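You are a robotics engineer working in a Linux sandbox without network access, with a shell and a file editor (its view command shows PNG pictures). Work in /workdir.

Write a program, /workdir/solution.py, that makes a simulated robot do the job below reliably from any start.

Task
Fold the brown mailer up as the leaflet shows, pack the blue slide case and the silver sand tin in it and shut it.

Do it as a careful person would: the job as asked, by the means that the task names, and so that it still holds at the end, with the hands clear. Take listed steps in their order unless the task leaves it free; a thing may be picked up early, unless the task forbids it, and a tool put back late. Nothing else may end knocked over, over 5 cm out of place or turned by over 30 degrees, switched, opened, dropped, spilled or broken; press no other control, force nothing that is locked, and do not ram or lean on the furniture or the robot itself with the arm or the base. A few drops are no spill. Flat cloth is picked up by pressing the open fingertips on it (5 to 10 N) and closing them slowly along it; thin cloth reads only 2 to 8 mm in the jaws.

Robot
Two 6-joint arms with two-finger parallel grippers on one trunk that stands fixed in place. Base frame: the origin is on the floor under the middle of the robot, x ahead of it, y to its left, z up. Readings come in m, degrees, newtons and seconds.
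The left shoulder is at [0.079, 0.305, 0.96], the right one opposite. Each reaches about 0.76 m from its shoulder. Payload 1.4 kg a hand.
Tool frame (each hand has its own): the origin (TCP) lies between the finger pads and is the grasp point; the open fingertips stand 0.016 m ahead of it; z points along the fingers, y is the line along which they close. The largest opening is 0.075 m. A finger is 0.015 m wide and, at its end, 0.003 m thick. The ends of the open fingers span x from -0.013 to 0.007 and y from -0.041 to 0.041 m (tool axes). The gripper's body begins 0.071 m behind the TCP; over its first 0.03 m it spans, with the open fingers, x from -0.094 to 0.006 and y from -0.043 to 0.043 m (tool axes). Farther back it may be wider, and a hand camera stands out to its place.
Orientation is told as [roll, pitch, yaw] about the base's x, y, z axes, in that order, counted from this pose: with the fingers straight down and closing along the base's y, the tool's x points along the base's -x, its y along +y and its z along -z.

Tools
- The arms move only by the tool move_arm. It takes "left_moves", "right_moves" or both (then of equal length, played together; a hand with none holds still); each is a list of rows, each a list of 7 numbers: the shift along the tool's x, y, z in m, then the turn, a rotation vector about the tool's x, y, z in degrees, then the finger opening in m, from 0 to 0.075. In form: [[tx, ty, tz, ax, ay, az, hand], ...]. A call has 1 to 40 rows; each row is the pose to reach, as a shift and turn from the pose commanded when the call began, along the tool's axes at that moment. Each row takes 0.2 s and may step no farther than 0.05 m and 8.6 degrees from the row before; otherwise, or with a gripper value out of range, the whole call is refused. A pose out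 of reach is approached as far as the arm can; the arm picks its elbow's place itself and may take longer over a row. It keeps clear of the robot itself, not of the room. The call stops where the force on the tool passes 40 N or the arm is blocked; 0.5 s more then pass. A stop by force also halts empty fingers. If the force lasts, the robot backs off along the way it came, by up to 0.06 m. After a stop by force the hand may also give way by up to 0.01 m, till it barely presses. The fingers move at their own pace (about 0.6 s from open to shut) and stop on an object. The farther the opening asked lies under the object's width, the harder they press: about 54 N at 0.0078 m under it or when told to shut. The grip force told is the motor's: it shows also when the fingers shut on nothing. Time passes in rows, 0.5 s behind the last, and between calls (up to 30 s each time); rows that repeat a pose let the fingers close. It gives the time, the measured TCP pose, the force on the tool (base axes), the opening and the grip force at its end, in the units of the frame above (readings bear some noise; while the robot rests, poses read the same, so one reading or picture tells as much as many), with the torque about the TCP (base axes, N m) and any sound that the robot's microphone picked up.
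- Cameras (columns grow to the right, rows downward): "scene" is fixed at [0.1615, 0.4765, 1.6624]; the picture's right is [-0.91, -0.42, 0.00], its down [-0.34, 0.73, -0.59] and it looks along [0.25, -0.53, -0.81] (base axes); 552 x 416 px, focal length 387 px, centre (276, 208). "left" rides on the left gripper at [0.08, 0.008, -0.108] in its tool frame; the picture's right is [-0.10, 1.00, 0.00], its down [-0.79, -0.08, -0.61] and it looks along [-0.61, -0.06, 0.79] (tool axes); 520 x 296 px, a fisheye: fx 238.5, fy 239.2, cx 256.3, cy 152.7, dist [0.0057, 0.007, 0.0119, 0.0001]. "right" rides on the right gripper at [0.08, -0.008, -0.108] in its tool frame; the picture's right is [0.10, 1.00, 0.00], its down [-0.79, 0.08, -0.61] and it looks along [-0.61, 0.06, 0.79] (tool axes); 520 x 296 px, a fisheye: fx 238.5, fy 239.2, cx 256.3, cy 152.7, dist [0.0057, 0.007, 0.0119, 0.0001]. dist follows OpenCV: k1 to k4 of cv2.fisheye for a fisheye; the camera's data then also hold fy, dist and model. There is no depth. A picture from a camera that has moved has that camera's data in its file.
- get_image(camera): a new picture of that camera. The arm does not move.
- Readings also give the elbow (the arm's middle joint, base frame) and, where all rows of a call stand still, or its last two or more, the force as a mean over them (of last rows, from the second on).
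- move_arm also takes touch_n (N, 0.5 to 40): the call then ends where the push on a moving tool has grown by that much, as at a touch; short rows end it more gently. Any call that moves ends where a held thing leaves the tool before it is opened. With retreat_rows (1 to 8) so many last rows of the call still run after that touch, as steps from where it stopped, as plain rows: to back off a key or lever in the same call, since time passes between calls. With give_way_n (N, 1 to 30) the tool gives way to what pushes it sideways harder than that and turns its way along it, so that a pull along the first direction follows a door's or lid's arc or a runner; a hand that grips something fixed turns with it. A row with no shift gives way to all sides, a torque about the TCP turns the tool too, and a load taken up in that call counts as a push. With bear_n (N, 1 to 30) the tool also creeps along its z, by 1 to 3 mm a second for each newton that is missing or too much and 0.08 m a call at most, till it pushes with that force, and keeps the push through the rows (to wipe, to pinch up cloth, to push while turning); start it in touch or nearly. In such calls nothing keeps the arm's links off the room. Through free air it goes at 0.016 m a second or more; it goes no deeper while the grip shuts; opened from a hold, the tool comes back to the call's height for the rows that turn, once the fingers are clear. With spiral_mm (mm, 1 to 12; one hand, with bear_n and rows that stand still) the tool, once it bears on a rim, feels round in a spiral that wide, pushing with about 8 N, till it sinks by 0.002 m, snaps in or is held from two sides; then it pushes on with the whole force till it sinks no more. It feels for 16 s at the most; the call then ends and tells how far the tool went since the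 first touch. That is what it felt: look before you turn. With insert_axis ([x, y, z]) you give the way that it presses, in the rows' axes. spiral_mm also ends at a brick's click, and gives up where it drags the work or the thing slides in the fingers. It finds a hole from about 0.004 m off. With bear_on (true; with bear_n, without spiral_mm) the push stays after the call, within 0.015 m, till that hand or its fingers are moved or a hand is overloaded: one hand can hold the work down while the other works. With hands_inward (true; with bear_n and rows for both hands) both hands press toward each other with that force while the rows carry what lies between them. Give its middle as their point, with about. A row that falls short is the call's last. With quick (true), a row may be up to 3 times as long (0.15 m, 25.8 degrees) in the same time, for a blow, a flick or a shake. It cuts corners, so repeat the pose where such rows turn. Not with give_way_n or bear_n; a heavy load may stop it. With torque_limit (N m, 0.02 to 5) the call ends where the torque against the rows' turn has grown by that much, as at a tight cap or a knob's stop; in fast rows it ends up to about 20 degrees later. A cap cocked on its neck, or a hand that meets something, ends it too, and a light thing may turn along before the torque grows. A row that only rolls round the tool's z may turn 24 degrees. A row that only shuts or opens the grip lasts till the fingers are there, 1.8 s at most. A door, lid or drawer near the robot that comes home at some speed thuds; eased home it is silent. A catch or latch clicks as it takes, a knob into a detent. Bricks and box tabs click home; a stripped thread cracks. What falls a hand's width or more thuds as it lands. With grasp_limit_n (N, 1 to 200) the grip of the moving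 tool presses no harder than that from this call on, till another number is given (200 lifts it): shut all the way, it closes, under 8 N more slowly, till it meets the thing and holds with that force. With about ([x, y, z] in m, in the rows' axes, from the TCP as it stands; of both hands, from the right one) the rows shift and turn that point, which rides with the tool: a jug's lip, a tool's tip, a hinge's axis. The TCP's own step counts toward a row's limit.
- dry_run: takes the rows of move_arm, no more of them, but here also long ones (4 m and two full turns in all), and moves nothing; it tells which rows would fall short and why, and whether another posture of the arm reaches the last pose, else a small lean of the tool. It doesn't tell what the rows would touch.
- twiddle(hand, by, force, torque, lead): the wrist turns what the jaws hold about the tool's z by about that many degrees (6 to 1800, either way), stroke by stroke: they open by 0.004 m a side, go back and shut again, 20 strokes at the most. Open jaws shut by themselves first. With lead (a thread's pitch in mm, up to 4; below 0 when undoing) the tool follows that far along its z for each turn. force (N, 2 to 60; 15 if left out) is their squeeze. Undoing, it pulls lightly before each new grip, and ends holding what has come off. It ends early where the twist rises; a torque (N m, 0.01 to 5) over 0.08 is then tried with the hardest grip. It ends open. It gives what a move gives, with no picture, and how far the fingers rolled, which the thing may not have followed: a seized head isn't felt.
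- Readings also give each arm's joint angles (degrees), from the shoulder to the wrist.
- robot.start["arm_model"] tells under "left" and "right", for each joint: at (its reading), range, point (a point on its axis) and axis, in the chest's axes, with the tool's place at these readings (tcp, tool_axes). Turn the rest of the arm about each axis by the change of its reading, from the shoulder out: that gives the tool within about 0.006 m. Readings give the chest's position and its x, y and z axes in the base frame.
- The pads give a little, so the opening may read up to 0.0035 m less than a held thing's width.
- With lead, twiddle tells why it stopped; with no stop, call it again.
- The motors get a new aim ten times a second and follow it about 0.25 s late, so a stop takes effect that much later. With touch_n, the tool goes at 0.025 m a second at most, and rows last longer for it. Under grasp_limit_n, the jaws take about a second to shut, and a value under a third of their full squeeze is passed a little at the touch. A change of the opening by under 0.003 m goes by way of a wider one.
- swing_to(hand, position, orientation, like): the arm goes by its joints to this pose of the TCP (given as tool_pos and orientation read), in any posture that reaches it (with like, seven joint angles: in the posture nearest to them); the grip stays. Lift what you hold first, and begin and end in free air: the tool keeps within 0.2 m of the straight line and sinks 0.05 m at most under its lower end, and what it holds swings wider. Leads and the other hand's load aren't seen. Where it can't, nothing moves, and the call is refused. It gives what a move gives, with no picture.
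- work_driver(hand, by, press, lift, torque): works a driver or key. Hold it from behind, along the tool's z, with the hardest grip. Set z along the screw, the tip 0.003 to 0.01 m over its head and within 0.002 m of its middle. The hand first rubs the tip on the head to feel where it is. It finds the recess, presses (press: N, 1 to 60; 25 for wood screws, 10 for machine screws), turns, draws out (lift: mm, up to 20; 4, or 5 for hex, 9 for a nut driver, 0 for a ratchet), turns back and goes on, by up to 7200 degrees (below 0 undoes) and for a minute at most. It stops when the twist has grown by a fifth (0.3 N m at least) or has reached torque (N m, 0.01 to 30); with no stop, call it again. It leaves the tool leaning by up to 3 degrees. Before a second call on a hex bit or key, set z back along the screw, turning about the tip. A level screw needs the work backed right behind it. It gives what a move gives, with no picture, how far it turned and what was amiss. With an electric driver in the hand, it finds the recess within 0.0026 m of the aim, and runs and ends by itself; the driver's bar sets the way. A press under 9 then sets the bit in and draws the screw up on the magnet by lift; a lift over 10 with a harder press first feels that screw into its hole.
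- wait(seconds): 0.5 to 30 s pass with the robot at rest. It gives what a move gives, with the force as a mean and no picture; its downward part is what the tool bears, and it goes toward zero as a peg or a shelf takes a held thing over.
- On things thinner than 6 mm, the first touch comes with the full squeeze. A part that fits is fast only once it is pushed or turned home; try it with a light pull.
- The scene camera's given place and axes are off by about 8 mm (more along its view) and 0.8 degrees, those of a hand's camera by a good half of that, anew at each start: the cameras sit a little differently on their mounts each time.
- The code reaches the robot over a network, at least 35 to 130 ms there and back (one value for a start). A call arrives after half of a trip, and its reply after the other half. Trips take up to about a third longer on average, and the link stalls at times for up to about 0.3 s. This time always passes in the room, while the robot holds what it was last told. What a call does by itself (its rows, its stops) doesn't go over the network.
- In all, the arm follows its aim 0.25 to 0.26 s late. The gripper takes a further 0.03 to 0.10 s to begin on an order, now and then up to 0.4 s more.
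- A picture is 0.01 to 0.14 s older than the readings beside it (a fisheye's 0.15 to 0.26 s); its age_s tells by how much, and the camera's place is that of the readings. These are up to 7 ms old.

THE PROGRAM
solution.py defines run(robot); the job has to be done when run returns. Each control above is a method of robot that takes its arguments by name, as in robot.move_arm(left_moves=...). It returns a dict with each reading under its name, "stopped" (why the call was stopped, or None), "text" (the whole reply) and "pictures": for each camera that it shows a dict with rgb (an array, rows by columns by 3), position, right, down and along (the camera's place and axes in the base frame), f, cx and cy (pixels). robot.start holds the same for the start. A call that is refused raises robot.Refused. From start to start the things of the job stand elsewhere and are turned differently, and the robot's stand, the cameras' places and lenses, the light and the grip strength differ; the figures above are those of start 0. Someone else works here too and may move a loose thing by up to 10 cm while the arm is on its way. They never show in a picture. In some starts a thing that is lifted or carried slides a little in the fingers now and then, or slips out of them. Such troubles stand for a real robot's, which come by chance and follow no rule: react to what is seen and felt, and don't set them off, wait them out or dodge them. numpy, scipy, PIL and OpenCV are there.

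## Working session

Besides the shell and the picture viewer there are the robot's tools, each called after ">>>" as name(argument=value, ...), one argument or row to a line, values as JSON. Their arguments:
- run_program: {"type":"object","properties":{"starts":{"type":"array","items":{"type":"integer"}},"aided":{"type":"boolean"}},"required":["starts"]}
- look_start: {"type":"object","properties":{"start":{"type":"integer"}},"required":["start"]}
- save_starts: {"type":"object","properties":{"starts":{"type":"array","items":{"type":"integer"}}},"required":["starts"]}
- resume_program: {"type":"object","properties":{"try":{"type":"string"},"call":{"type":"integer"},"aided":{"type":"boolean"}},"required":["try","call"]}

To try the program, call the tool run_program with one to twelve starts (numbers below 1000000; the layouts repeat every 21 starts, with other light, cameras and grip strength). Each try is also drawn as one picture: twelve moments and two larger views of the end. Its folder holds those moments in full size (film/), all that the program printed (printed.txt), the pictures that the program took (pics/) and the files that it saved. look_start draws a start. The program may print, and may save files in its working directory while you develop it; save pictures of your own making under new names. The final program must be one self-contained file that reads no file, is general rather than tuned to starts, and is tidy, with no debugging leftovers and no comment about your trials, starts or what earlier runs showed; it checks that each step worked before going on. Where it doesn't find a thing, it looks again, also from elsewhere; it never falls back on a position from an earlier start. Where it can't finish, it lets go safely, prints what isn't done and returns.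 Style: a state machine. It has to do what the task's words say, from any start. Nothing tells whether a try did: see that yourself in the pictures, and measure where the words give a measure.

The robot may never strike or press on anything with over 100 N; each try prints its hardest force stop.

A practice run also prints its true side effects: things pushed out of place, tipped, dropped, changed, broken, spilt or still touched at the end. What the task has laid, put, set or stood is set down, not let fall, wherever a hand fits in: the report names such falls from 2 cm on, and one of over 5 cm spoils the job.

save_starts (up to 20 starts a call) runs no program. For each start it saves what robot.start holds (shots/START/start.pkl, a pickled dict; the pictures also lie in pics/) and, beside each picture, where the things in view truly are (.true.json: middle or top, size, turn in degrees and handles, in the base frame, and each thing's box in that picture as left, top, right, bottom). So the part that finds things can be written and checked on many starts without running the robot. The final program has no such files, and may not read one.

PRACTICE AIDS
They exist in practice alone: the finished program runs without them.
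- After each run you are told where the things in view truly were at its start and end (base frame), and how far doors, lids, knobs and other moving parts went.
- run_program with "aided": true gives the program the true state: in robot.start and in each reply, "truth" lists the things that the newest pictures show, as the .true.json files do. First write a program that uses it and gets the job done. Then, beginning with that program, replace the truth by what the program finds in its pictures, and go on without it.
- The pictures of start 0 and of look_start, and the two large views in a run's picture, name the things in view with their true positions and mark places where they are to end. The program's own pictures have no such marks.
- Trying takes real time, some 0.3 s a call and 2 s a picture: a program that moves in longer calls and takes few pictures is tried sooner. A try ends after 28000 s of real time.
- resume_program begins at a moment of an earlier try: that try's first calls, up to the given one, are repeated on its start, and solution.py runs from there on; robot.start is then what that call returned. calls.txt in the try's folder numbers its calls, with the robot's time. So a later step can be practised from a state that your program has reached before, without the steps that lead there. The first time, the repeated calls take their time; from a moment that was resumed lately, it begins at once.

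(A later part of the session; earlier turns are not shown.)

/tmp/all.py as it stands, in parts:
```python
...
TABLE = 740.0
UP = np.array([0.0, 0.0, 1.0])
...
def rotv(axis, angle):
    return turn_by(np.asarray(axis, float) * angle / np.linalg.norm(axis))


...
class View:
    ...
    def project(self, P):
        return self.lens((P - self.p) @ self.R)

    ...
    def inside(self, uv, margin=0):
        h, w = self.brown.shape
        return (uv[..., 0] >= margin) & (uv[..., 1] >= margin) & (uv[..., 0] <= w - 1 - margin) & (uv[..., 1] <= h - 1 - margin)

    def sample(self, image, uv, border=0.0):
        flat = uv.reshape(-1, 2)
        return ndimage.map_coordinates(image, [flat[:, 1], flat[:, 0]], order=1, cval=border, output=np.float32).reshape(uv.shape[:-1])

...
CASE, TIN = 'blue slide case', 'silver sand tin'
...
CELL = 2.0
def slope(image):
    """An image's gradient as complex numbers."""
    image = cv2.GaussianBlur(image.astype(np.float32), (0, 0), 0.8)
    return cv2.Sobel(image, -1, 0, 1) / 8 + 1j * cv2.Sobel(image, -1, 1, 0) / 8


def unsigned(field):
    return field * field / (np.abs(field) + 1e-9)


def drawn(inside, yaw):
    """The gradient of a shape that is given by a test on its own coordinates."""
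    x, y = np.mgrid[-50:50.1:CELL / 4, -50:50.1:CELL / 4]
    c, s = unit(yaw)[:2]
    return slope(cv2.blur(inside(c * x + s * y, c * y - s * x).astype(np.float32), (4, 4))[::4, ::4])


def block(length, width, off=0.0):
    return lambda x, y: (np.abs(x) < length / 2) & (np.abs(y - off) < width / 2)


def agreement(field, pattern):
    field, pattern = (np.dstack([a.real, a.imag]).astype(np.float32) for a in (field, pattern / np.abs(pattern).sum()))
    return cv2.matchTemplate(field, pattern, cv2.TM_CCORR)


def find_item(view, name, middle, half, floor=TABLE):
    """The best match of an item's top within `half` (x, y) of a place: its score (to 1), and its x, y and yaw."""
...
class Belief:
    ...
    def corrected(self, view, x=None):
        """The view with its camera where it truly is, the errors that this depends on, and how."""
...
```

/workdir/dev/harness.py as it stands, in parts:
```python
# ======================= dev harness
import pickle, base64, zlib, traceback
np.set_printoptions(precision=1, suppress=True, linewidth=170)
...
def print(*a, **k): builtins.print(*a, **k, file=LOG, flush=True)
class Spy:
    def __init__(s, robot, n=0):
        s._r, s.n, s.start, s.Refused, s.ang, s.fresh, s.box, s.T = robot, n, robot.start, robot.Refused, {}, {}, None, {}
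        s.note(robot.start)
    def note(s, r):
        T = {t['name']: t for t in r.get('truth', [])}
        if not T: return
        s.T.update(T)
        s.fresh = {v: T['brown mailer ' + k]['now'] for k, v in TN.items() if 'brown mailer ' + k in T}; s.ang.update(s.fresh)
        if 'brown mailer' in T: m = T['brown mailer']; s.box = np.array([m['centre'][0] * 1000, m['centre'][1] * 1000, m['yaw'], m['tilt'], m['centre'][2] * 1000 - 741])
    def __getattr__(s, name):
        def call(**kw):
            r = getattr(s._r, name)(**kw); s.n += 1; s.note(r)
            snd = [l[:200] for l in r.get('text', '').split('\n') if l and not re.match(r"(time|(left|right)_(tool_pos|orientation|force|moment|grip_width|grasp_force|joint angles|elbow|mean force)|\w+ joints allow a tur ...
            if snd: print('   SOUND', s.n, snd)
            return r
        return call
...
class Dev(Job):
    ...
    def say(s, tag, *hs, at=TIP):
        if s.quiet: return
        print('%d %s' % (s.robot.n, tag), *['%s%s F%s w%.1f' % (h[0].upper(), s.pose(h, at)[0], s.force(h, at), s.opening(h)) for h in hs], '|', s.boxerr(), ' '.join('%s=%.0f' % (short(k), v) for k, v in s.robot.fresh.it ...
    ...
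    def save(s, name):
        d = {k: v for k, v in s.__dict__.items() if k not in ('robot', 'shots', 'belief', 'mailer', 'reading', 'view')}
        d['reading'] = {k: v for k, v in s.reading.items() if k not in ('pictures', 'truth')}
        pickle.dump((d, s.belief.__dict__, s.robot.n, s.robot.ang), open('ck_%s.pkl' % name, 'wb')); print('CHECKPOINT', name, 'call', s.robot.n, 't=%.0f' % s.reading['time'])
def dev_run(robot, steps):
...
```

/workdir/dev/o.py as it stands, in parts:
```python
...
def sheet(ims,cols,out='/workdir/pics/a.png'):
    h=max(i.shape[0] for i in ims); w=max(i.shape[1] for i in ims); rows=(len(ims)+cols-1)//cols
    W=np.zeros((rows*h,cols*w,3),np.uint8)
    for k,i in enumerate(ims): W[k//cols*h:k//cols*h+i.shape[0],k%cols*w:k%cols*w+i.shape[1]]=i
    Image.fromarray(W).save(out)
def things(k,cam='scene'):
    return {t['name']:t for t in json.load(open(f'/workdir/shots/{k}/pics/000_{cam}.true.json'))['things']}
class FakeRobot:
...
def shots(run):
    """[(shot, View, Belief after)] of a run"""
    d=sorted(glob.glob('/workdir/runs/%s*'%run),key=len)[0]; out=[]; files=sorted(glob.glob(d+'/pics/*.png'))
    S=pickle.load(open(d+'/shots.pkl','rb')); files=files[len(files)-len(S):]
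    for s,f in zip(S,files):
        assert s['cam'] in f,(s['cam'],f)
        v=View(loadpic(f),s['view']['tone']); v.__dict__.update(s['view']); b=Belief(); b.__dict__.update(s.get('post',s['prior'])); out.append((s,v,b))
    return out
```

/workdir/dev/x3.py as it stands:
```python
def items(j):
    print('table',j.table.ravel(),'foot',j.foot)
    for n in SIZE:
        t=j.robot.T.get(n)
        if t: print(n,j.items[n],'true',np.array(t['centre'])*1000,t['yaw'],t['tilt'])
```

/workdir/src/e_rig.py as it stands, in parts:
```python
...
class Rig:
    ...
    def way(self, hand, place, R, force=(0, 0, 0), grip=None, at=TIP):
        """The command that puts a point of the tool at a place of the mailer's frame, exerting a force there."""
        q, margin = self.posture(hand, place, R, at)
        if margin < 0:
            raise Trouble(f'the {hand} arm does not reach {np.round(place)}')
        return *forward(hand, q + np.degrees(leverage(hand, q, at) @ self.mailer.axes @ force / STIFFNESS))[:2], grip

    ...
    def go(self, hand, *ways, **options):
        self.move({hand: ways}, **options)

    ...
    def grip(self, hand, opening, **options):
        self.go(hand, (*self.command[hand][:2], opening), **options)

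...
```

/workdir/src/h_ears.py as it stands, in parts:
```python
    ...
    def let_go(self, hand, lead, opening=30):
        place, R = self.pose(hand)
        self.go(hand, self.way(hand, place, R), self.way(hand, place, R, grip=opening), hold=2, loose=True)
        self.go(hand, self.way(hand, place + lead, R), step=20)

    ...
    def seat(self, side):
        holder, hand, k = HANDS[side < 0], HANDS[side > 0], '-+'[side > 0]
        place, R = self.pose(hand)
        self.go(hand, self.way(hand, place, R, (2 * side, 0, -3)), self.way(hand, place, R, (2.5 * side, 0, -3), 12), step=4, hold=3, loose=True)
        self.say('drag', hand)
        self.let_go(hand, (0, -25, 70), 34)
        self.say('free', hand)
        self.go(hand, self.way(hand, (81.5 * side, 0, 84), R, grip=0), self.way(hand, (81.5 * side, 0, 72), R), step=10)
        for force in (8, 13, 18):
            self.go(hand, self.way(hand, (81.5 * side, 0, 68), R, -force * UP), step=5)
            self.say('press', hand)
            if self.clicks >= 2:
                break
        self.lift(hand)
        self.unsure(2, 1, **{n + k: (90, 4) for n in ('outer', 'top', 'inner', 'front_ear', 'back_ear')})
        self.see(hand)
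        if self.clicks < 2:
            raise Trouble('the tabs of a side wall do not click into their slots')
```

```bash
cd /workdir; cat > /tmp/t.py <<'E'
exec(open('/workdir/dev/o.py').read())
S=shots('055_start1')
ims=[]
for s,v,b in S:
    if 28<=s['n']<=41:
        vv=b.corrected(v)[0]; print(s['n'],s['cam'],vv.p,find_item(vv,TIN,(287,-224),(130,130)),find_item(vv,TIN,(287,-224),(10,10)))
        ims.append(cv2.resize(v.rgb,(420,240)))
sheet(ims,3)
d=pickle.load(open(glob.glob('/workdir/runs/055_start1/ck_survey.pkl')[0],'rb'))[0]; print(d['items'],d['table'])
E
python3 /tmp/t.py; grep -n gauge runs/055_start1/log.txt; sed -n 30,47p runs/055_start2/calls.txt | tr '\n' ';'; grep -A22 'CHECKPOINT hold_back1' runs/055_start3/log.txt | cut -c1-180;  tail -50 runs/055_start0/log.txt | grep -v '^  ' | cut -c1-180 | head -36
```

```text
29 right [ 303.8 -302.3  942.1] (0.3376946747303009, array([ 287., -224.,  324.])) (0.3376946747303009, array([ 287., -224.,  324.]))
32 scene [ 161.3 -496.1 1554. ] (0.26061320304870605, array([ 297., -180.,    0.])) (0.1905927062034607, array([ 289., -234.,  336.]))
34 left [ 223.9  436.4 1033.5] (0.15175864100456238, array([ 367., -122.,  252.])) (0.0, array([ 277., -234.,    0.]))
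36 right [ 228.4 -428.1 1037. ] (0.5575775504112244, array([ 291., -224.,  324.])) (0.5575775504112244, array([ 291., -224.,  324.]))
38 right [ 305.2 -302.1  942.5] (0.3504730463027954, array([ 289., -224.,  324.])) (0.3504730463027954, array([ 289., -224.,  324.]))
41 scene [ 161.2 -496.4 1553.6] (0.2617461085319519, array([ 293., -180.,    0.])) (0.18974924087524414, array([ 291., -234.,  348.]))
{'blue slide case': array([498., 428.,  75.]), 'silver sand tin': array([ 290., -224.,  324.])} [[ 160. -672.]
 [ 844.  756.]]
11:gauge [ 5.2  1.5 -0.2] box [370.2  32.5 135.8]
30 79.9 s move_arm;31 80.0 s get_image;32 81.3 s move_arm;33 82.1 s move_arm;34 84.4 s move_arm;35 88.0 s move_arm;36 88.7 s move_arm;37 89.5 s move_arm;38 90.8 s move_arm;39 92.0 s move_arm;40 93.5 s move_arm;41 95.5 s move_arm;42 99.0 s move_arm;43 99.0 s get_image;44 102.1 s move_arm;45 102.1 s get_image;46 104.2 s move_arm;47 105.7 s move_arm;CHECKPOINT hold_back1 call 167 t=356
169 look right 0.82 box err 1 1 -0.1 
170 tipped L[-77.7  54.3  53.9] F[ 4.9  1.8 -5.6] w3.2 | box err 3 0 -0.1 TILT 8 z25 back=88 o-=-3 top-=5 i-=6
172 under R[202.9  -6.5  10.3] F[0.5 0.1 0.6] w0.2 L[-72.9  53.1  39.6] F[ 0.2 -0.3 -6.9] w3.2 | box err 1 -1 -0.1 TILT 1 z2 back=90 o-=1 top-=-0 i-=0 o+=8 top+=5 i+=4
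173 up R[114.1  -5.8  85.9] F[-0.3 -0.3 -1. ] w69.8 L[-73.4  53.1  39.3] F[ 0.6 -0.1 -7.1] w3.2 | box err 2 0 -0.1 TILT 2 z4 o-=3 fe+=89 be+=89 o+=80
174 over R[74.9 -6.7 79.4] F[-3.9  1.1 -1.9] w69.7 | box err 2 0 -0.1 TILT 2 z4 be-=1 o+=90 top+=26 i+=13
175 over R[58.9 -3.6 53.9] F[-0.9  0.5 -2.1] w69.8 | box err 2 0 -0.1 o-=1 top+=78 i+=10
176 over R[64.8 -2.7 27.4] F[ 0.2  0.7 -3.5] w45.1 | box err 3 1 0.9 top+=99 i+=37
177 over R[73.6 -1.8 15.8] F[ 0.2 -0.  -1.8] w29.3 | box err 3 1 0.9 i+=60
178 pinch R[82.6 -1.6 16. ] F[-0.2  0.2 -2. ] w8.3 L[-73.4  53.1  38.1] F[ 0.1 -0.2 -6.5] w3.2 | box err 4 1 0.9 top+=68 i+=112
CHECKPOINT pinched call 178 t=384
179 drag R[87.4 -4.5 12.7] F[ 2.4 -1.3  0.4] w12.4 | box err 1 1 -0.1 i+=109
181 free R[ 88.4 -30.8  82.5] F[-0.2  0.4 -0.8] w33.6 | box err 1 1 -0.1 
183 press R[83.4 -3.8 67.6] F[ -0.5   1.3 -10.3] w0.0 | box err 1 1 -0.1 
184 press R[85.7 -7.  64.7] F[ -0.3   0.5 -13.1] w0.0 | box err 1 1 -0.1 top+=70
185 press R[87.2 -9.3 60.3] F[  0.5  -1.7 -12.6] w0.0 | box err 1 1 -0.1 
187 look right 0.82 box err 2 2 -0.1 
call 187 Traceback (most recent call last):
  File "solution.py", line 1709, in dev_run
    f, *args = name.split(':'); getattr(j, f)(*[eval(a) for a in args]); name = name.replace(':', '').replace("'", '')
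                                ~~~~~~~~~~~~~^^^^^^^^^^^^^^^^^^^^^^^^^^
  File "solution.py", line 1504, in fold_side
    self.seat(side)
159 up R[114.3  -6.5  86.5] F[-1.  -0.1 -1.4] w69.7 L[-72.4  53.3  40. ] F[-0.4 -0.2 -7.1] w2.3 | box err 1 -0 0.1 fe+=89 be+=89 o+=82
160 over R[75.  -7.1 77.5] F[-1.6  0.5 -1. ] w69.6 | box err 1 -0 0.1 o+=90 top+=26 i+=13
161 over R[60.1 -5.1 52.3] F[ 0.2 -0.  -0.8] w69.7 | box err 1 -0 0.1 top+=77 i+=11
162 over R[65.4 -2.8 27.2] F[ 0.2  0.2 -2.7] w45.4 | box err 1 -0 0.1 be-=0 top+=99 i+=37
163 over R[74.9 -2.2 17. ] F[ 0.1  0.7 -3.9] w28.9 | box err 2 -0 0.1 i+=59
164 pinch R[84.1 -2.4 16.4] F[ 0.1  0.5 -3.3] w8.6 L[-72.5  53.3  40. ] F[-0.1  0.  -7.1] w2.3 | box err 2 -0 0.1 top+=73 i+=107
CHECKPOINT pinched call 164 t=348
165 drag R[89.  -5.2 13.5] F[ 2.  -1.1 -0.4] w12.8 | box err 1 1 0.1 top+=80 i+=100
167 free R[ 89.1 -32.7  83.2] F[ 0.3  0.5 -1. ] w33.7 | box err 1 1 0.1 
169 press R[82.9 -4.7 66.4] F[ 0.   0.8 -8.7] w0.0 | box err 1 1 0.1 top+=91 i+=89
171 look right 0.71 box err 0 1 0.2 lid=-0(-0~1)
CHECKPOINT fold_side1 call 171 t=358
CHECKPOINT swap1 call 175 t=370
177 look right 0.64 box err 2 1 0.1 
181 hold R[ 39.1 -54.8  38.4] F[-0.2 -0.2 -5.8] w2.5 | box err 2 0 0.3 
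183 look left 0.80 box err 0 -1 0.4 
184 swept L[-52.6  33.2  19.2] F[ 1.4  0.9 -0.8] w0.0 | box err -2 -4 1.4 back=84 w-=-7 be-=144
186 look left 0.70 box err -1 -1 -0.4 w-=-1(+1~0) be-=78(+6~4)
188 look left 0.85 box err -1 -1 -0.2 be-=78(+6~2)
189 swept L[-52.7 -36.5  18.2] F[-0.2 -0.7  0.1] w0.0 | box err -1 -1 -0.2 fe-=158
191 look left 0.80 box err -1 -0 -0.0 fe-=86(-2~2) be-=78(+6~2)
CHECKPOINT fold_ears-1 call 191 t=412
193 look left 0.83 box err -1 -0 0.0 
194 tipped R[ 45.3 -53.5  43.9] F[-0.8 -0.3 -2.2] w2.5 | box err -1 -0 1.0 TILT 6 z10 
196 under L[-203.3   -7.4   10.5] F[ 0.7 -0.1 -0.4] w0.0 R[ 41.  -55.   37.4] F[-0.2 -0.1 -6.4] w2.5 | box err -1 -1 1.0 o-=8 top-=5 i-=5
197 up L[-114.4   -6.4   85. ] F[ 0.6  0.4 -0.7] w70.0 R[ 41.  -54.9  37.5] F[-0.3 -0.1 -6.5] w2.5 | box err -1 -1 1.0 fe-=89 be-=88 o-=81 top-=7 i-=6
198 over L[-74.1  -6.9  77.6] F[ 0.4  0.1 -0. ] w69.9 | box err -1 -1 1.0 be-=90 o-=90 top-=26 i-=13
199 over L[-59.8  -5.   53.5] F[ 2.1  1.5 -3.8] w70.0 | box err -1 -1 1.0 top-=76 i-=12
200 over L[-65.6  -2.1  26.9] F[-0.3  0.3 -2.2] w45.4 | box err -1 -1 1.0 top-=91 i-=46
201 over L[-74.7  -2.3  16.1] F[ 0.1  0.6 -2.8] w28.8 | box err -1 -1 1.0 i-=68
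202 pinch L[-84.8  -1.8  16.2] F[ 0.3  0.3 -3. ] w8.4 R[ 40.9 -54.7  37.5] F[-0.3 -0.1 -6.4] w2.5 | box err -1 -1 1.0 top-=70 i-=110
CHECKPOINT pinched call 202 t=439
203 drag L[-89.6  -5.9  13.2] F[-2.3 -0.2 -1.2] w12.7 | box err 1 -1 0.0 
205 free L[-90.  -30.6  82. ] F[-0.2 -0.9  2.4] w33.6 | box err 2 -0 0.0 fe-=86 be-=82 o-=51 top-=50 i-=62
207 press L[-79.6  -1.5  67.2] F[-0.7  0.  -7.6] w0.2 | box err 2 -0 0.0 be-=91 o-=54 top-=47 i-=71
208 press L[-75.   -3.   64.4] F[-2.1 -1.2 -8.1] w0.2 | box err 2 -0 0.0 be-=105 o-=60
```

View /workdir/pics/a.png

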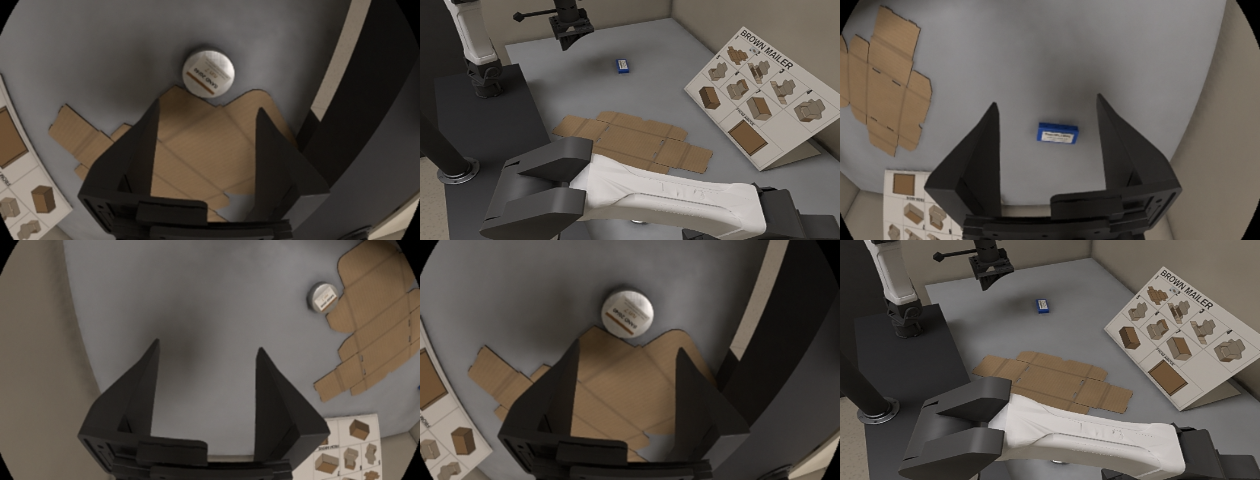

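```bash
cd /workdir
python3 - <<'E'
s=open('src/h_ears.py').read()
a=s.index("        self.go(hand, self.way(hand, place, R, (2 * side, 0, -3))"); b=s.index("        self.say('free', hand)")
s=s[:a]+'''        for lean in (4, 7, 2):
            tilted = rotv([0, -side, 0], lean) @ R
            spot = np.array([place[0] + 0.45 * lean * side, place[1], 17])
            self.go(hand, self.way(hand, spot, tilted, grip=10 + lean), step=3, turn=2, hold=2, loose=True)
            self.grip(hand, 0, grasp_limit_n=7, loose=True)
            self.say('light', hand)
            for force in (6, 11, 16):
                self.go(hand, self.way(hand, spot - 2 * UP, tilted, -force * UP), step=2, hold=1, loose=True)
                self.say('slide', hand)
                if self.clicks >= 2:
                    break
            if self.clicks >= 2:
                break
        self.let_go(hand, (0, -25, 70), 34)
'''+s[b:]
s=s.replace("""grip=opening), hold=2, loose=True)
        self.go(hand, self.way(hand, place + lead""","""grip=opening), hold=2, loose=True, grasp_limit_n=200)
        self.go(hand, self.way(hand, place + lead""")
s=s.replace("""        for force in (8, 13, 18):
            self.go(hand, self.way(hand, (81.5 * side, 0, 68), R, -force * UP), step=5)
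            self.say('press', hand)
            if self.clicks >= 2:
                break
""","""        self.go(hand, self.way(hand, (81.5 * side, 0, 68), R, -8 * UP), step=5, hold=1)
        self.say('press', hand)
""")
open('src/h_ears.py','w').write(s)
h=open('dev/harness.py').read()
h=h.replace("import pickle,","import time, pickle,").replace("'t=%.0f' % s.reading['time'])","'t=%.0f cpu=%.0f wall=%.0f' % (s.reading['time'], time.process_time(), time.time() - T0))").replace("class Spy:","T0 = time.time()\nclass Spy:")
h=h.replace("""snd = [l[:200] for l""","""snd = [l[:130] for l""")
open('dev/harness.py','w').write(h)
E
./mk "seat:1" 055_start3/pinched; nproc; python3 -c "
import cv2,threadpoolctl;print(cv2.getNumThreads(),threadpoolctl.threadpool_info())" 2>&1 | tail -1 | cut -c1-300
```

```text
/workdir/runs/055_start3/ck_pinched.pkl call 178
2
ModuleNotFoundError: No module named 'threadpoolctl'
```

>>> resume_program(
  try="055_start3",
  call=178,
  aided=true,
)

```text
start 3: the program ran to its end; ended at 413 s after 14 calls; force stops 0; side effects: sample mailer back is still touched; sample mailer left back ear is still touched; sample mailer left inner is still touched; picture: runs/056_start3/film.png
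truly, at the start (base frame, m): brown mailer middle [0.31, -0.11, 0.741], turned -145.0 degrees; blue slide case middle [0.287, 0.149, 0.749], turned 76.0 degrees; brown mailer inside top [0.312, -0.114, 0.743], turned -145.0 degrees; silver sand tin middle [0.27, -0.341, 0.749], turned -35.0 degrees; brown mailer front wall middle [0.261, -0.041, 0.741], turned to 0.0 degrees (shut 90.0, open 0.0); brown mailer left front ear middle [0.351, 0.021, 0.741], turned to -0.0 degrees (shut 90.0, open 0.0); brown mailer right front ear middle [0.173, -0.104, 0.741], turned to -0.0 degrees (shut 90.0, open 0.0); brown mailer left outer wall middle [0.408, -0.041, 0.741], turned to -0.0 degrees (shut 90.0, open 0.0); brown mailer left wall top middle [0.437, -0.021, 0.741], turned to 0.0 degrees (shut 90.0, open 0.0); brown mailer right outer wall middle [0.212, -0.179, 0.741], turned to -0.0 degrees (shut 90.0, open 0.0); brown mailer right back ear middle [0.269, -0.242, 0.741], turned to 0.0 degrees (shut 90.0, open 0.0); brown mailer left inner wall middle [0.465, -0.002, 0.741], turned to 0.0 degrees (shut 90.0, open 0.0); brown mailer right lid wing middle [0.325, -0.307, 0.741], turned to 0.0 degrees (shut 90.0, open 0.0); brown mailer back wall middle [0.359, -0.18, 0.741], turned to -0.0 degrees (shut 90.0, open 0.0); brown mailer left back ear middle [0.447, -0.117, 0.741], turned to 0.0 degrees (shut 90.0, open 0.0); brown mailer right wall top middle [0.183, -0.199, 0.741], turned to 0.0 degrees (shut 90.0, open 0.0)
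truly, at the end (base frame, m): brown mailer middle [0.402, 0.008, 0.742], turned -89.0 degrees; blue slide case middle [0.4, 0.402, 0.749], turned -179.0 degrees; brown mailer inside top [0.406, 0.008, 0.743], turned -89.0 degrees; silver sand tin middle [0.408, -0.433, 0.749], turned -23.0 degrees; brown mailer left back ear middle [0.453, 0.118, 0.772], turned to 0.5 degrees (shut 90.0, open 0.0); brown mailer right wall top middle [0.404, -0.077, 0.805], turned to 85.6 degrees (shut 90.0, open 0.0); brown mailer right lid wing middle [0.459, -0.091, 0.857], turned to 0.4 degrees (shut 90.0, open 0.0); brown mailer left lid wing middle [0.454, 0.109, 0.857], turned to 0.6 degrees (shut 90.0, open 0.0); brown mailer left outer wall middle [0.399, 0.128, 0.742], turned to 0.1 degrees (shut 90.0, open 0.0); brown mailer back wall middle [0.456, 0.009, 0.773], turned to 89.9 degrees (shut 90.0, open 0.0); brown mailer right inner wall middle [0.404, -0.073, 0.774], turned to 93.9 degrees (shut 90.0, open 0.0); brown mailer right outer wall middle [0.404, -0.08, 0.773], turned to 89.6 degrees (shut 90.0, open 0.0); brown mailer right front ear middle [0.373, -0.078, 0.772], turned to 89.5 degrees (shut 90.0, open 0.0); brown mailer left wall top middle [0.399, 0.163, 0.742], turned to -0.1 degrees (shut 90.0, open 0.0); brown mailer right back ear middle [0.434, -0.076, 0.772], turned to 89.5 degrees (shut 90.0, open 0.0); brown mailer lid middle [0.457, 0.009, 0.857], turned to -0.9 degrees (shut 90.0, open 0.0)
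truly, parts that move: brown mailer front wall turns from 90 (shut) to 0 (open) degrees: 0 at the start, 0 to 153.1 on the way, 89.4 at the end; brown mailer left front ear turns from 90 (shut) to 0 (open) degrees: -0 at the start, -46.9 to 0.4 on the way, -25.1 at the end; brown mailer right front ear turns from 90 (shut) to 0 (open) degrees: -0 at the start, -46.9 to 157.7 on the way, 89.5 at the end; brown mailer left outer wall turns from 90 (shut) to 0 (open) degrees: -0 at the start, -2.9 to 2.7 on the way, 0.1 at the end; brown mailer left wall top turns from 90 (shut) to 0 (open) degrees: 0 at the start, -0.1 to 4.8 on the way, -0.1 at the end; brown mailer right outer wall turns from 90 (shut) to 0 (open) degrees: -0 at the start, -0 to 90.4 on the way, 89.6 at the end; brown mailer right back ear turns from 90 (shut) to 0 (open) degrees: 0 at the start, -3.7 to 154.8 on the way, 89.5 at the end; brown mailer left inner wall turns from 90 (shut) to 0 (open) degrees: 0 at the start, 0 to 6.1 on the way, 0 at the end
END 192
```

```bash
cd /workdir; cut -c1-170 runs/056*/log.txt
```

```text
180 light R[82.3 -1.1 18.3] F[ 0.2  0.7 -1.8] w9.0 | box err 3 0 -0.1 top+=72 i+=108
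181 slide R[82.2 -3.  15. ] F[ 0.5  0.7 -6.9] w9.1 | box err 4 0 -0.1 
182 slide R[82.9 -4.7 13.7] F[  0.5   0.5 -10.8] w9.1 | box err 4 0 -0.1 
183 slide R[84.5 -7.5 10. ] F[  0.7  -1.3 -11. ] w9.1 | box err 4 0 -0.1 top+=74 i+=106
   SOUND 184 ['heard: click, click']
185 light R[84.9 -2.8 16.5] F[0.2 0.2 0.1] w12.4 | box err 2 -1 -1.1 TILT 1 z1 be-=-1 top+=81 i+=99
186 slide R[84.7 -4.5 13. ] F[ 0.5 -0.1 -4.5] w12.4 | box err 2 0 -0.1 
188 free R[ 83.1 -29.4  82.6] F[ 0.1 -0.2  0.9] w33.8 | box err 4 -1 -0.1 
190 press R[82.  -4.8 65.9] F[ 0.3  0.6 -8.1] w0.1 | box err 4 -1 -0.1 top+=86 i+=94
192 look right 0.80 box err 3 1 0.1 lid=-1(+1~1)
CHECKPOINT seat1 call 192 t=412 cpu=1 wall=825
```

```bash
cd /workdir
python3 - <<'E'
s=open('src/h_ears.py').read()
a=s.index("        for lean in (4, 7, 2):"); b=s.index("        self.let_go(hand, (0, -25, 70), 34)")
s=s[:a]+'''
        def rocked(lean, z, force):
            return self.way(hand, np.array([place[0] + 0.45 * lean * side, place[1], z]), rotv([0, -side, 0], lean) @ R, -force * UP, 13)

        for _ in range(3):
            self.go(hand, rocked(9, 20, 0), turn=3, hold=1, loose=True)
            self.say('rocked', hand)
            for k in range(3):
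                self.go(hand, *[rocked(lean, 2 + 2 * lean, lean - 3) for lean in np.arange(8.5, 2.9, -0.5)[4 * k:4 * k + 4]], loose=True)
                self.say('slid', hand)
            if self.clicks >= 2:
                break
            self.go(hand, rocked(3, 20, 0), step=5, loose=True)
'''+s[b:]
s=s.replace("hold=2, loose=True, grasp_limit_n=200)","hold=2, loose=True)")
open('src/h_ears.py','w').write(s)
E
./mk "seat:1" 055_start3/pinched
```

```text
/workdir/runs/055_start3/ck_pinched.pkl call 178
```

>>> resume_program(
  try="055_start3",
  call=178,
  aided=true,
)

```text
start 3: the program ran to its end; ended at 407 s after 15 calls; force stops 0; side effects: sample mailer back is still touched; sample mailer left back ear is still touched; sample mailer flap is still touched; picture: runs/057_start3/film.png
truly, at the start (base frame, m): brown mailer middle [0.31, -0.11, 0.741], turned -145.0 degrees; blue slide case middle [0.287, 0.149, 0.749], turned 76.0 degrees; brown mailer inside top [0.312, -0.114, 0.743], turned -145.0 degrees; silver sand tin middle [0.27, -0.341, 0.749], turned -35.0 degrees; brown mailer front wall middle [0.261, -0.041, 0.741], turned to 0.0 degrees (shut 90.0, open 0.0); brown mailer left front ear middle [0.351, 0.021, 0.741], turned to -0.0 degrees (shut 90.0, open 0.0); brown mailer right front ear middle [0.173, -0.104, 0.741], turned to -0.0 degrees (shut 90.0, open 0.0); brown mailer left outer wall middle [0.408, -0.041, 0.741], turned to -0.0 degrees (shut 90.0, open 0.0); brown mailer left wall top middle [0.437, -0.021, 0.741], turned to 0.0 degrees (shut 90.0, open 0.0); brown mailer right outer wall middle [0.212, -0.179, 0.741], turned to -0.0 degrees (shut 90.0, open 0.0); brown mailer right back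 ear middle [0.269, -0.242, 0.741], turned to 0.0 degrees (shut 90.0, open 0.0); brown mailer left inner wall middle [0.465, -0.002, 0.741], turned to 0.0 degrees (shut 90.0, open 0.0); brown mailer right lid wing middle [0.325, -0.307, 0.741], turned to 0.0 degrees (shut 90.0, open 0.0); brown mailer back wall middle [0.359, -0.18, 0.741], turned to -0.0 degrees (shut 90.0, open 0.0); brown mailer left back ear middle [0.447, -0.117, 0.741], turned to 0.0 degrees (shut 90.0, open 0.0); brown mailer right wall top middle [0.183, -0.199, 0.741], turned to 0.0 degrees (shut 90.0, open 0.0)
truly, at the end (base frame, m): brown mailer middle [0.401, 0.007, 0.742], turned -89.0 degrees; blue slide case middle [0.4, 0.402, 0.749], turned -179.0 degrees; brown mailer inside top [0.405, 0.007, 0.743], turned -89.0 degrees; silver sand tin middle [0.408, -0.433, 0.749], turned -23.0 degrees; brown mailer left back ear middle [0.453, 0.117, 0.772], turned to -0.1 degrees (shut 90.0, open 0.0); brown mailer right wall top middle [0.403, -0.078, 0.805], turned to 86.5 degrees (shut 90.0, open 0.0); brown mailer right lid wing middle [0.458, -0.092, 0.857], turned to 0.4 degrees (shut 90.0, open 0.0); brown mailer left lid wing middle [0.454, 0.108, 0.857], turned to 0.6 degrees (shut 90.0, open 0.0); brown mailer left outer wall middle [0.398, 0.127, 0.742], turned to 0.2 degrees (shut 90.0, open 0.0); brown mailer back wall middle [0.455, 0.008, 0.773], turned to 90.0 degrees (shut 90.0, open 0.0); brown mailer right inner wall middle [0.403, -0.074, 0.774], turned to 92.9 degrees (shut 90.0, open 0.0); brown mailer right outer wall middle [0.403, -0.081, 0.773], turned to 89.6 degrees (shut 90.0, open 0.0); brown mailer right front ear middle [0.373, -0.079, 0.772], turned to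 89.5 degrees (shut 90.0, open 0.0); brown mailer left wall top middle [0.398, 0.162, 0.742], turned to -0.1 degrees (shut 90.0, open 0.0); brown mailer right back ear middle [0.433, -0.077, 0.772], turned to 89.5 degrees (shut 90.0, open 0.0); brown mailer lid middle [0.456, 0.008, 0.857], turned to -1.1 degrees (shut 90.0, open 0.0)
truly, parts that move: brown mailer front wall turns from 90 (shut) to 0 (open) degrees: 0 at the start, 0 to 89.5 on the way, 89.4 at the end; brown mailer left front ear turns from 90 (shut) to 0 (open) degrees: -0 at the start, -25 to -0 on the way, -25 at the end; brown mailer right front ear turns from 90 (shut) to 0 (open) degrees: -0 at the start, -0 to 89.5 on the way, 89.5 at the end; brown mailer left outer wall turns from 90 (shut) to 0 (open) degrees: -0 at the start, -0 to 1.8 on the way, 0.2 at the end; brown mailer left wall top turns from 90 (shut) to 0 (open) degrees: 0 at the start, -0.1 to 0 on the way, -0.1 at the end; brown mailer right outer wall turns from 90 (shut) to 0 (open) degrees: -0 at the start, -0 to 90.4 on the way, 89.6 at the end; brown mailer right back ear turns from 90 (shut) to 0 (open) degrees: 0 at the start, 0 to 90 on the way, 89.5 at the end; brown mailer left inner wall turns from 90 (shut) to 0 (open) degrees: 0 at the start, 0 to 0 on the way, 0 at the end
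FAIL seat:1 193 TypeError('can only concatenate str (not "int") to str')
```

```bash
cd /workdir; cut -c1-170 runs/057*/log.txt
```

```text
179 rocked R[84.  -0.5 21.9] F[ 0.3  1.1 -2.2] w12.3 | box err 3 0 -0.1 TILT 2 z3 
180 slid R[84.5 -6.9 12.5] F[ 0.6  0.  -1.5] w12.4 | box err 3 0 -0.1 top+=74 i+=106
181 slid R[85.9 -6.9  8.8] F[0.2 0.2 0.1] w16.5 | box err 3 0 -0.1 top+=79 i+=100
182 slid R[83.9 -0.6  7.6] F[ 0.  -0.7  1.5] w12.5 | box err 3 0 -0.1 be-=-0
   SOUND 184 ['heard: click, click']
184 rocked R[84.8 -1.5 20.8] F[ 0.7  0.7 -1.4] w13.2 | box err 3 0 -0.1 top+=81
185 slid R[85.4 -2.8 14.7] F[ 0.1 -0.5 -2.6] w13.1 | box err 3 0 -0.1 
   SOUND 186 ['stopped in row 1 (right hand): the held thing left the tool; the commanded pose is now the measured one']
187 slid R[85.7 -5.  10.3] F[-0.1  0.4 -1.3] w12.9 | box err 3 0 -0.1 
188 slid R[84.7 -3.   7.3] F[-0.1  0.3  0.3] w12.5 | box err 3 0 -0.1 i+=98
190 free R[ 84.  -28.4  74. ] F[ 0.4 -1.9  5.5] w33.6 | box err 3 0 -0.1 
192 press R[81.6 -2.9 66.5] F[ 0.2  0.5 -7.5] w0.0 | box err 3 0 -0.1 top+=88 i+=93
call 193 Traceback (most recent call last):
  File "solution.py", line 1718, in dev_run
    f, *args = name.split(':'); getattr(j, f)(*[eval(a) for a in args]); name = name.replace(':', '').replace("'", '')
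                                ~~~~~~~~~~~~~^^^^^^^^^^^^^^^^^^^^^^^^^^
  File "solution.py", line 1528, in seat
    self.unsure(2, 1, **{n + k: (90, 4) for n in ('outer', 'top', 'inner', 'front_ear', 'back_ear')})
                         ~~^~~
TypeError: can only concatenate str (not "int") to str
```

```bash
cd /workdir; cat > dev/tin.py <<'E'
exec(open('/workdir/dev/o.py').read())
def terms(view,middle,half):
    x, y = (np.arange(-h - 50, h + 50.1, CELL) + m for m, h in zip(middle, half))
    P = np.stack([*np.meshgrid(x, y, indexing='ij'), np.full((len(x), len(y)), TABLE + 18)], -1)
    uv = view.project(P); brown, light = view.sample(view.brown, uv), view.sample(view.light, uv)
    blue = np.clip((-brown - 0.06) / 0.16, 0, 1)
    seen = ((view.sample(view.dark, uv, 1.0) < 0.1) & ((P - view.p) @ view.R[:, 2] > 20)) | (blue > 0.5)
    seen = cv2.erode(seen.astype(np.uint8), np.ones((3, 3), np.uint8)); seen &= cv2.dilate(blue, np.ones((13, 13), np.uint8)) < 0.5
    def field(image, faint):
        g = slope(image); return seen * g / (np.abs(g) + faint)
    e, s = field(light, .02), field(brown, .015); s2=field(brown,.005)
    Y=range(0,360,12)
    rim = agreement(unsigned(e), unsigned(drawn(lambda x, y: np.hypot(x, y) < 26.5, 0)))
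    T=np.array([[rim, agreement(e, drawn(block(37, 28, -2), yaw)), agreement(s, drawn(block(37, 4, 14), yaw)), agreement(-e, drawn(block(37, 4, 14), yaw)),
        agreement(unsigned(e), unsigned(drawn(block(37, 28, -2), yaw))), agreement(s2, drawn(block(37, 28, -2), yaw))] for yaw in Y])
    return T, seen[25:-25,25:-25][55:76,55:76].mean()
D=[]
for run,pos in (('055_start0',(467,-516)),('055_start1',(287,-224)),('055_start2',(563,-414)),('055_start3',(270,-341)),('054',(440,-400)),('051',None),('049',None),('050',None)):
    try: S=shots(run)
    except Exception as e: print(run,repr(e)[:60]); continue
    d=sorted(glob.glob('/workdir/runs/%s*'%run),key=len)[0]; files=sorted(glob.glob(d+'/pics/*.png'))[-len(S):]
    for (s,v,b),f in list(zip(S,files)):
        if run in('055_start0','055_start3') and s['n']>70 or run=='055_start1' and s['n']>45: continue
        try: t=[t for t in json.load(open(f.replace('.png','.true.json')))['things'] if t['name']==TIN]; p=np.array(t[0]['centre'][:2])*1000 if t else None
        except Exception: p=np.array(pos) if pos and s['n']<30 or run=='055_start1' else None
        if p is None: continue
        vv=b.corrected(v)[0]
        if not vv.inside(vv.project(np.r_[p,758][None]),12)[0] or (np.r_[p,758]-vv.p)@vv.R[:,2]<50: continue
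        T,vis=terms(vv,p,(130,130)); D.append((run,s['n'],s['cam'],np.linalg.norm(np.r_[p,758]-vv.p),vis,T.astype(np.float16)))
pickle.dump(D,open('/tmp/tin.pkl','wb')); print(len(D))
E
python3 dev/tin.py; cat > /tmp/t2.py <<'E'
import pickle,numpy as np
np.set_printoptions(precision=2,suppress=True,linewidth=170)
D=pickle.load(open('/tmp/tin.pkl','rb'))
i,j=np.mgrid[:131,:131]; r=np.hypot(i-65,j-65)*2
W={'old':[.4,.4,.2,0,0,0],'a':[.4,.15,.2,.15,0,.1],'b':[.35,.15,.25,.25,0,0],'c':[.45,.1,.15,.1,.1,.1],'d':[.3,.2,.2,.15,0,.15]}
for run,n,cam,dist,vis,T in D:
    if vis<.6: continue
    T=T.astype(np.float32); out=[]
    for k,w in W.items():
        S=np.einsum('ytij,t->yij',T,np.array(w,np.float32)); m=S.max(0); out.append('%.2f/%.2f'%(m[r<16].max(),m[r>30].max()))
    y,a,b=np.unravel_index((S*(r<16)).argmax(),S.shape)
    if dist<450: print(run[-3:],n,cam[0],int(dist),T[y,:,a,b],*out)
E
python3 /tmp/t2.py | head -50
```

```text
34
rt1 9 l 420 [0.12 0.47 0.02 0.35 0.18 0.04] 0.26/0.19 0.18/0.20 0.21/0.20 0.16/0.20 0.19/0.19
rt1 11 l 365 [ 0.47  0.74  0.55  0.45  0.66 -0.18] 0.59/0.21 0.46/0.22 0.53/0.23 0.46/0.22 0.44/0.20
rt1 26 r 206 [0.32 0.25 0.61 0.62 0.33 0.02] 0.35/0.30 0.38/0.27 0.46/0.27 0.37/0.26 0.36/0.26
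rt1 29 r 200 [ 0.5  -0.02  0.61  0.59  0.3   0.19] 0.34/0.27 0.42/0.19 0.47/0.26 0.42/0.20 0.38/0.21
rt1 36 r 350 [ 0.54  0.6   0.52  0.27  0.57 -0.07] 0.56/0.32 0.44/0.29 0.47/0.31 0.46/0.28 0.41/0.29
rt1 38 r 201 [0.5  0.07 0.62 0.52 0.27 0.1 ] 0.35/0.27 0.42/0.21 0.47/0.31 0.42/0.20 0.38/0.20
rt1 45 r 350 [ 0.48  0.63  0.49  0.35  0.59 -0.03] 0.55/0.33 0.43/0.29 0.47/0.30 0.45/0.28 0.42/0.29
rt3 8 l 373 [ 0.57  0.64  0.51  0.53  0.57 -0.13] 0.59/0.20 0.49/0.17 0.55/0.25 0.49/0.15 0.46/0.15
rt3 13 l 352 [ 0.45  0.66  0.5   0.53  0.58 -0.15] 0.55/0.26 0.44/0.23 0.51/0.23 0.44/0.23 0.42/0.22
rt3 28 r 262 [ 0.54  0.44  0.58  0.63  0.5  -0.1 ] 0.51/0.27 0.48/0.24 0.56/0.25 0.48/0.24 0.45/0.22
```

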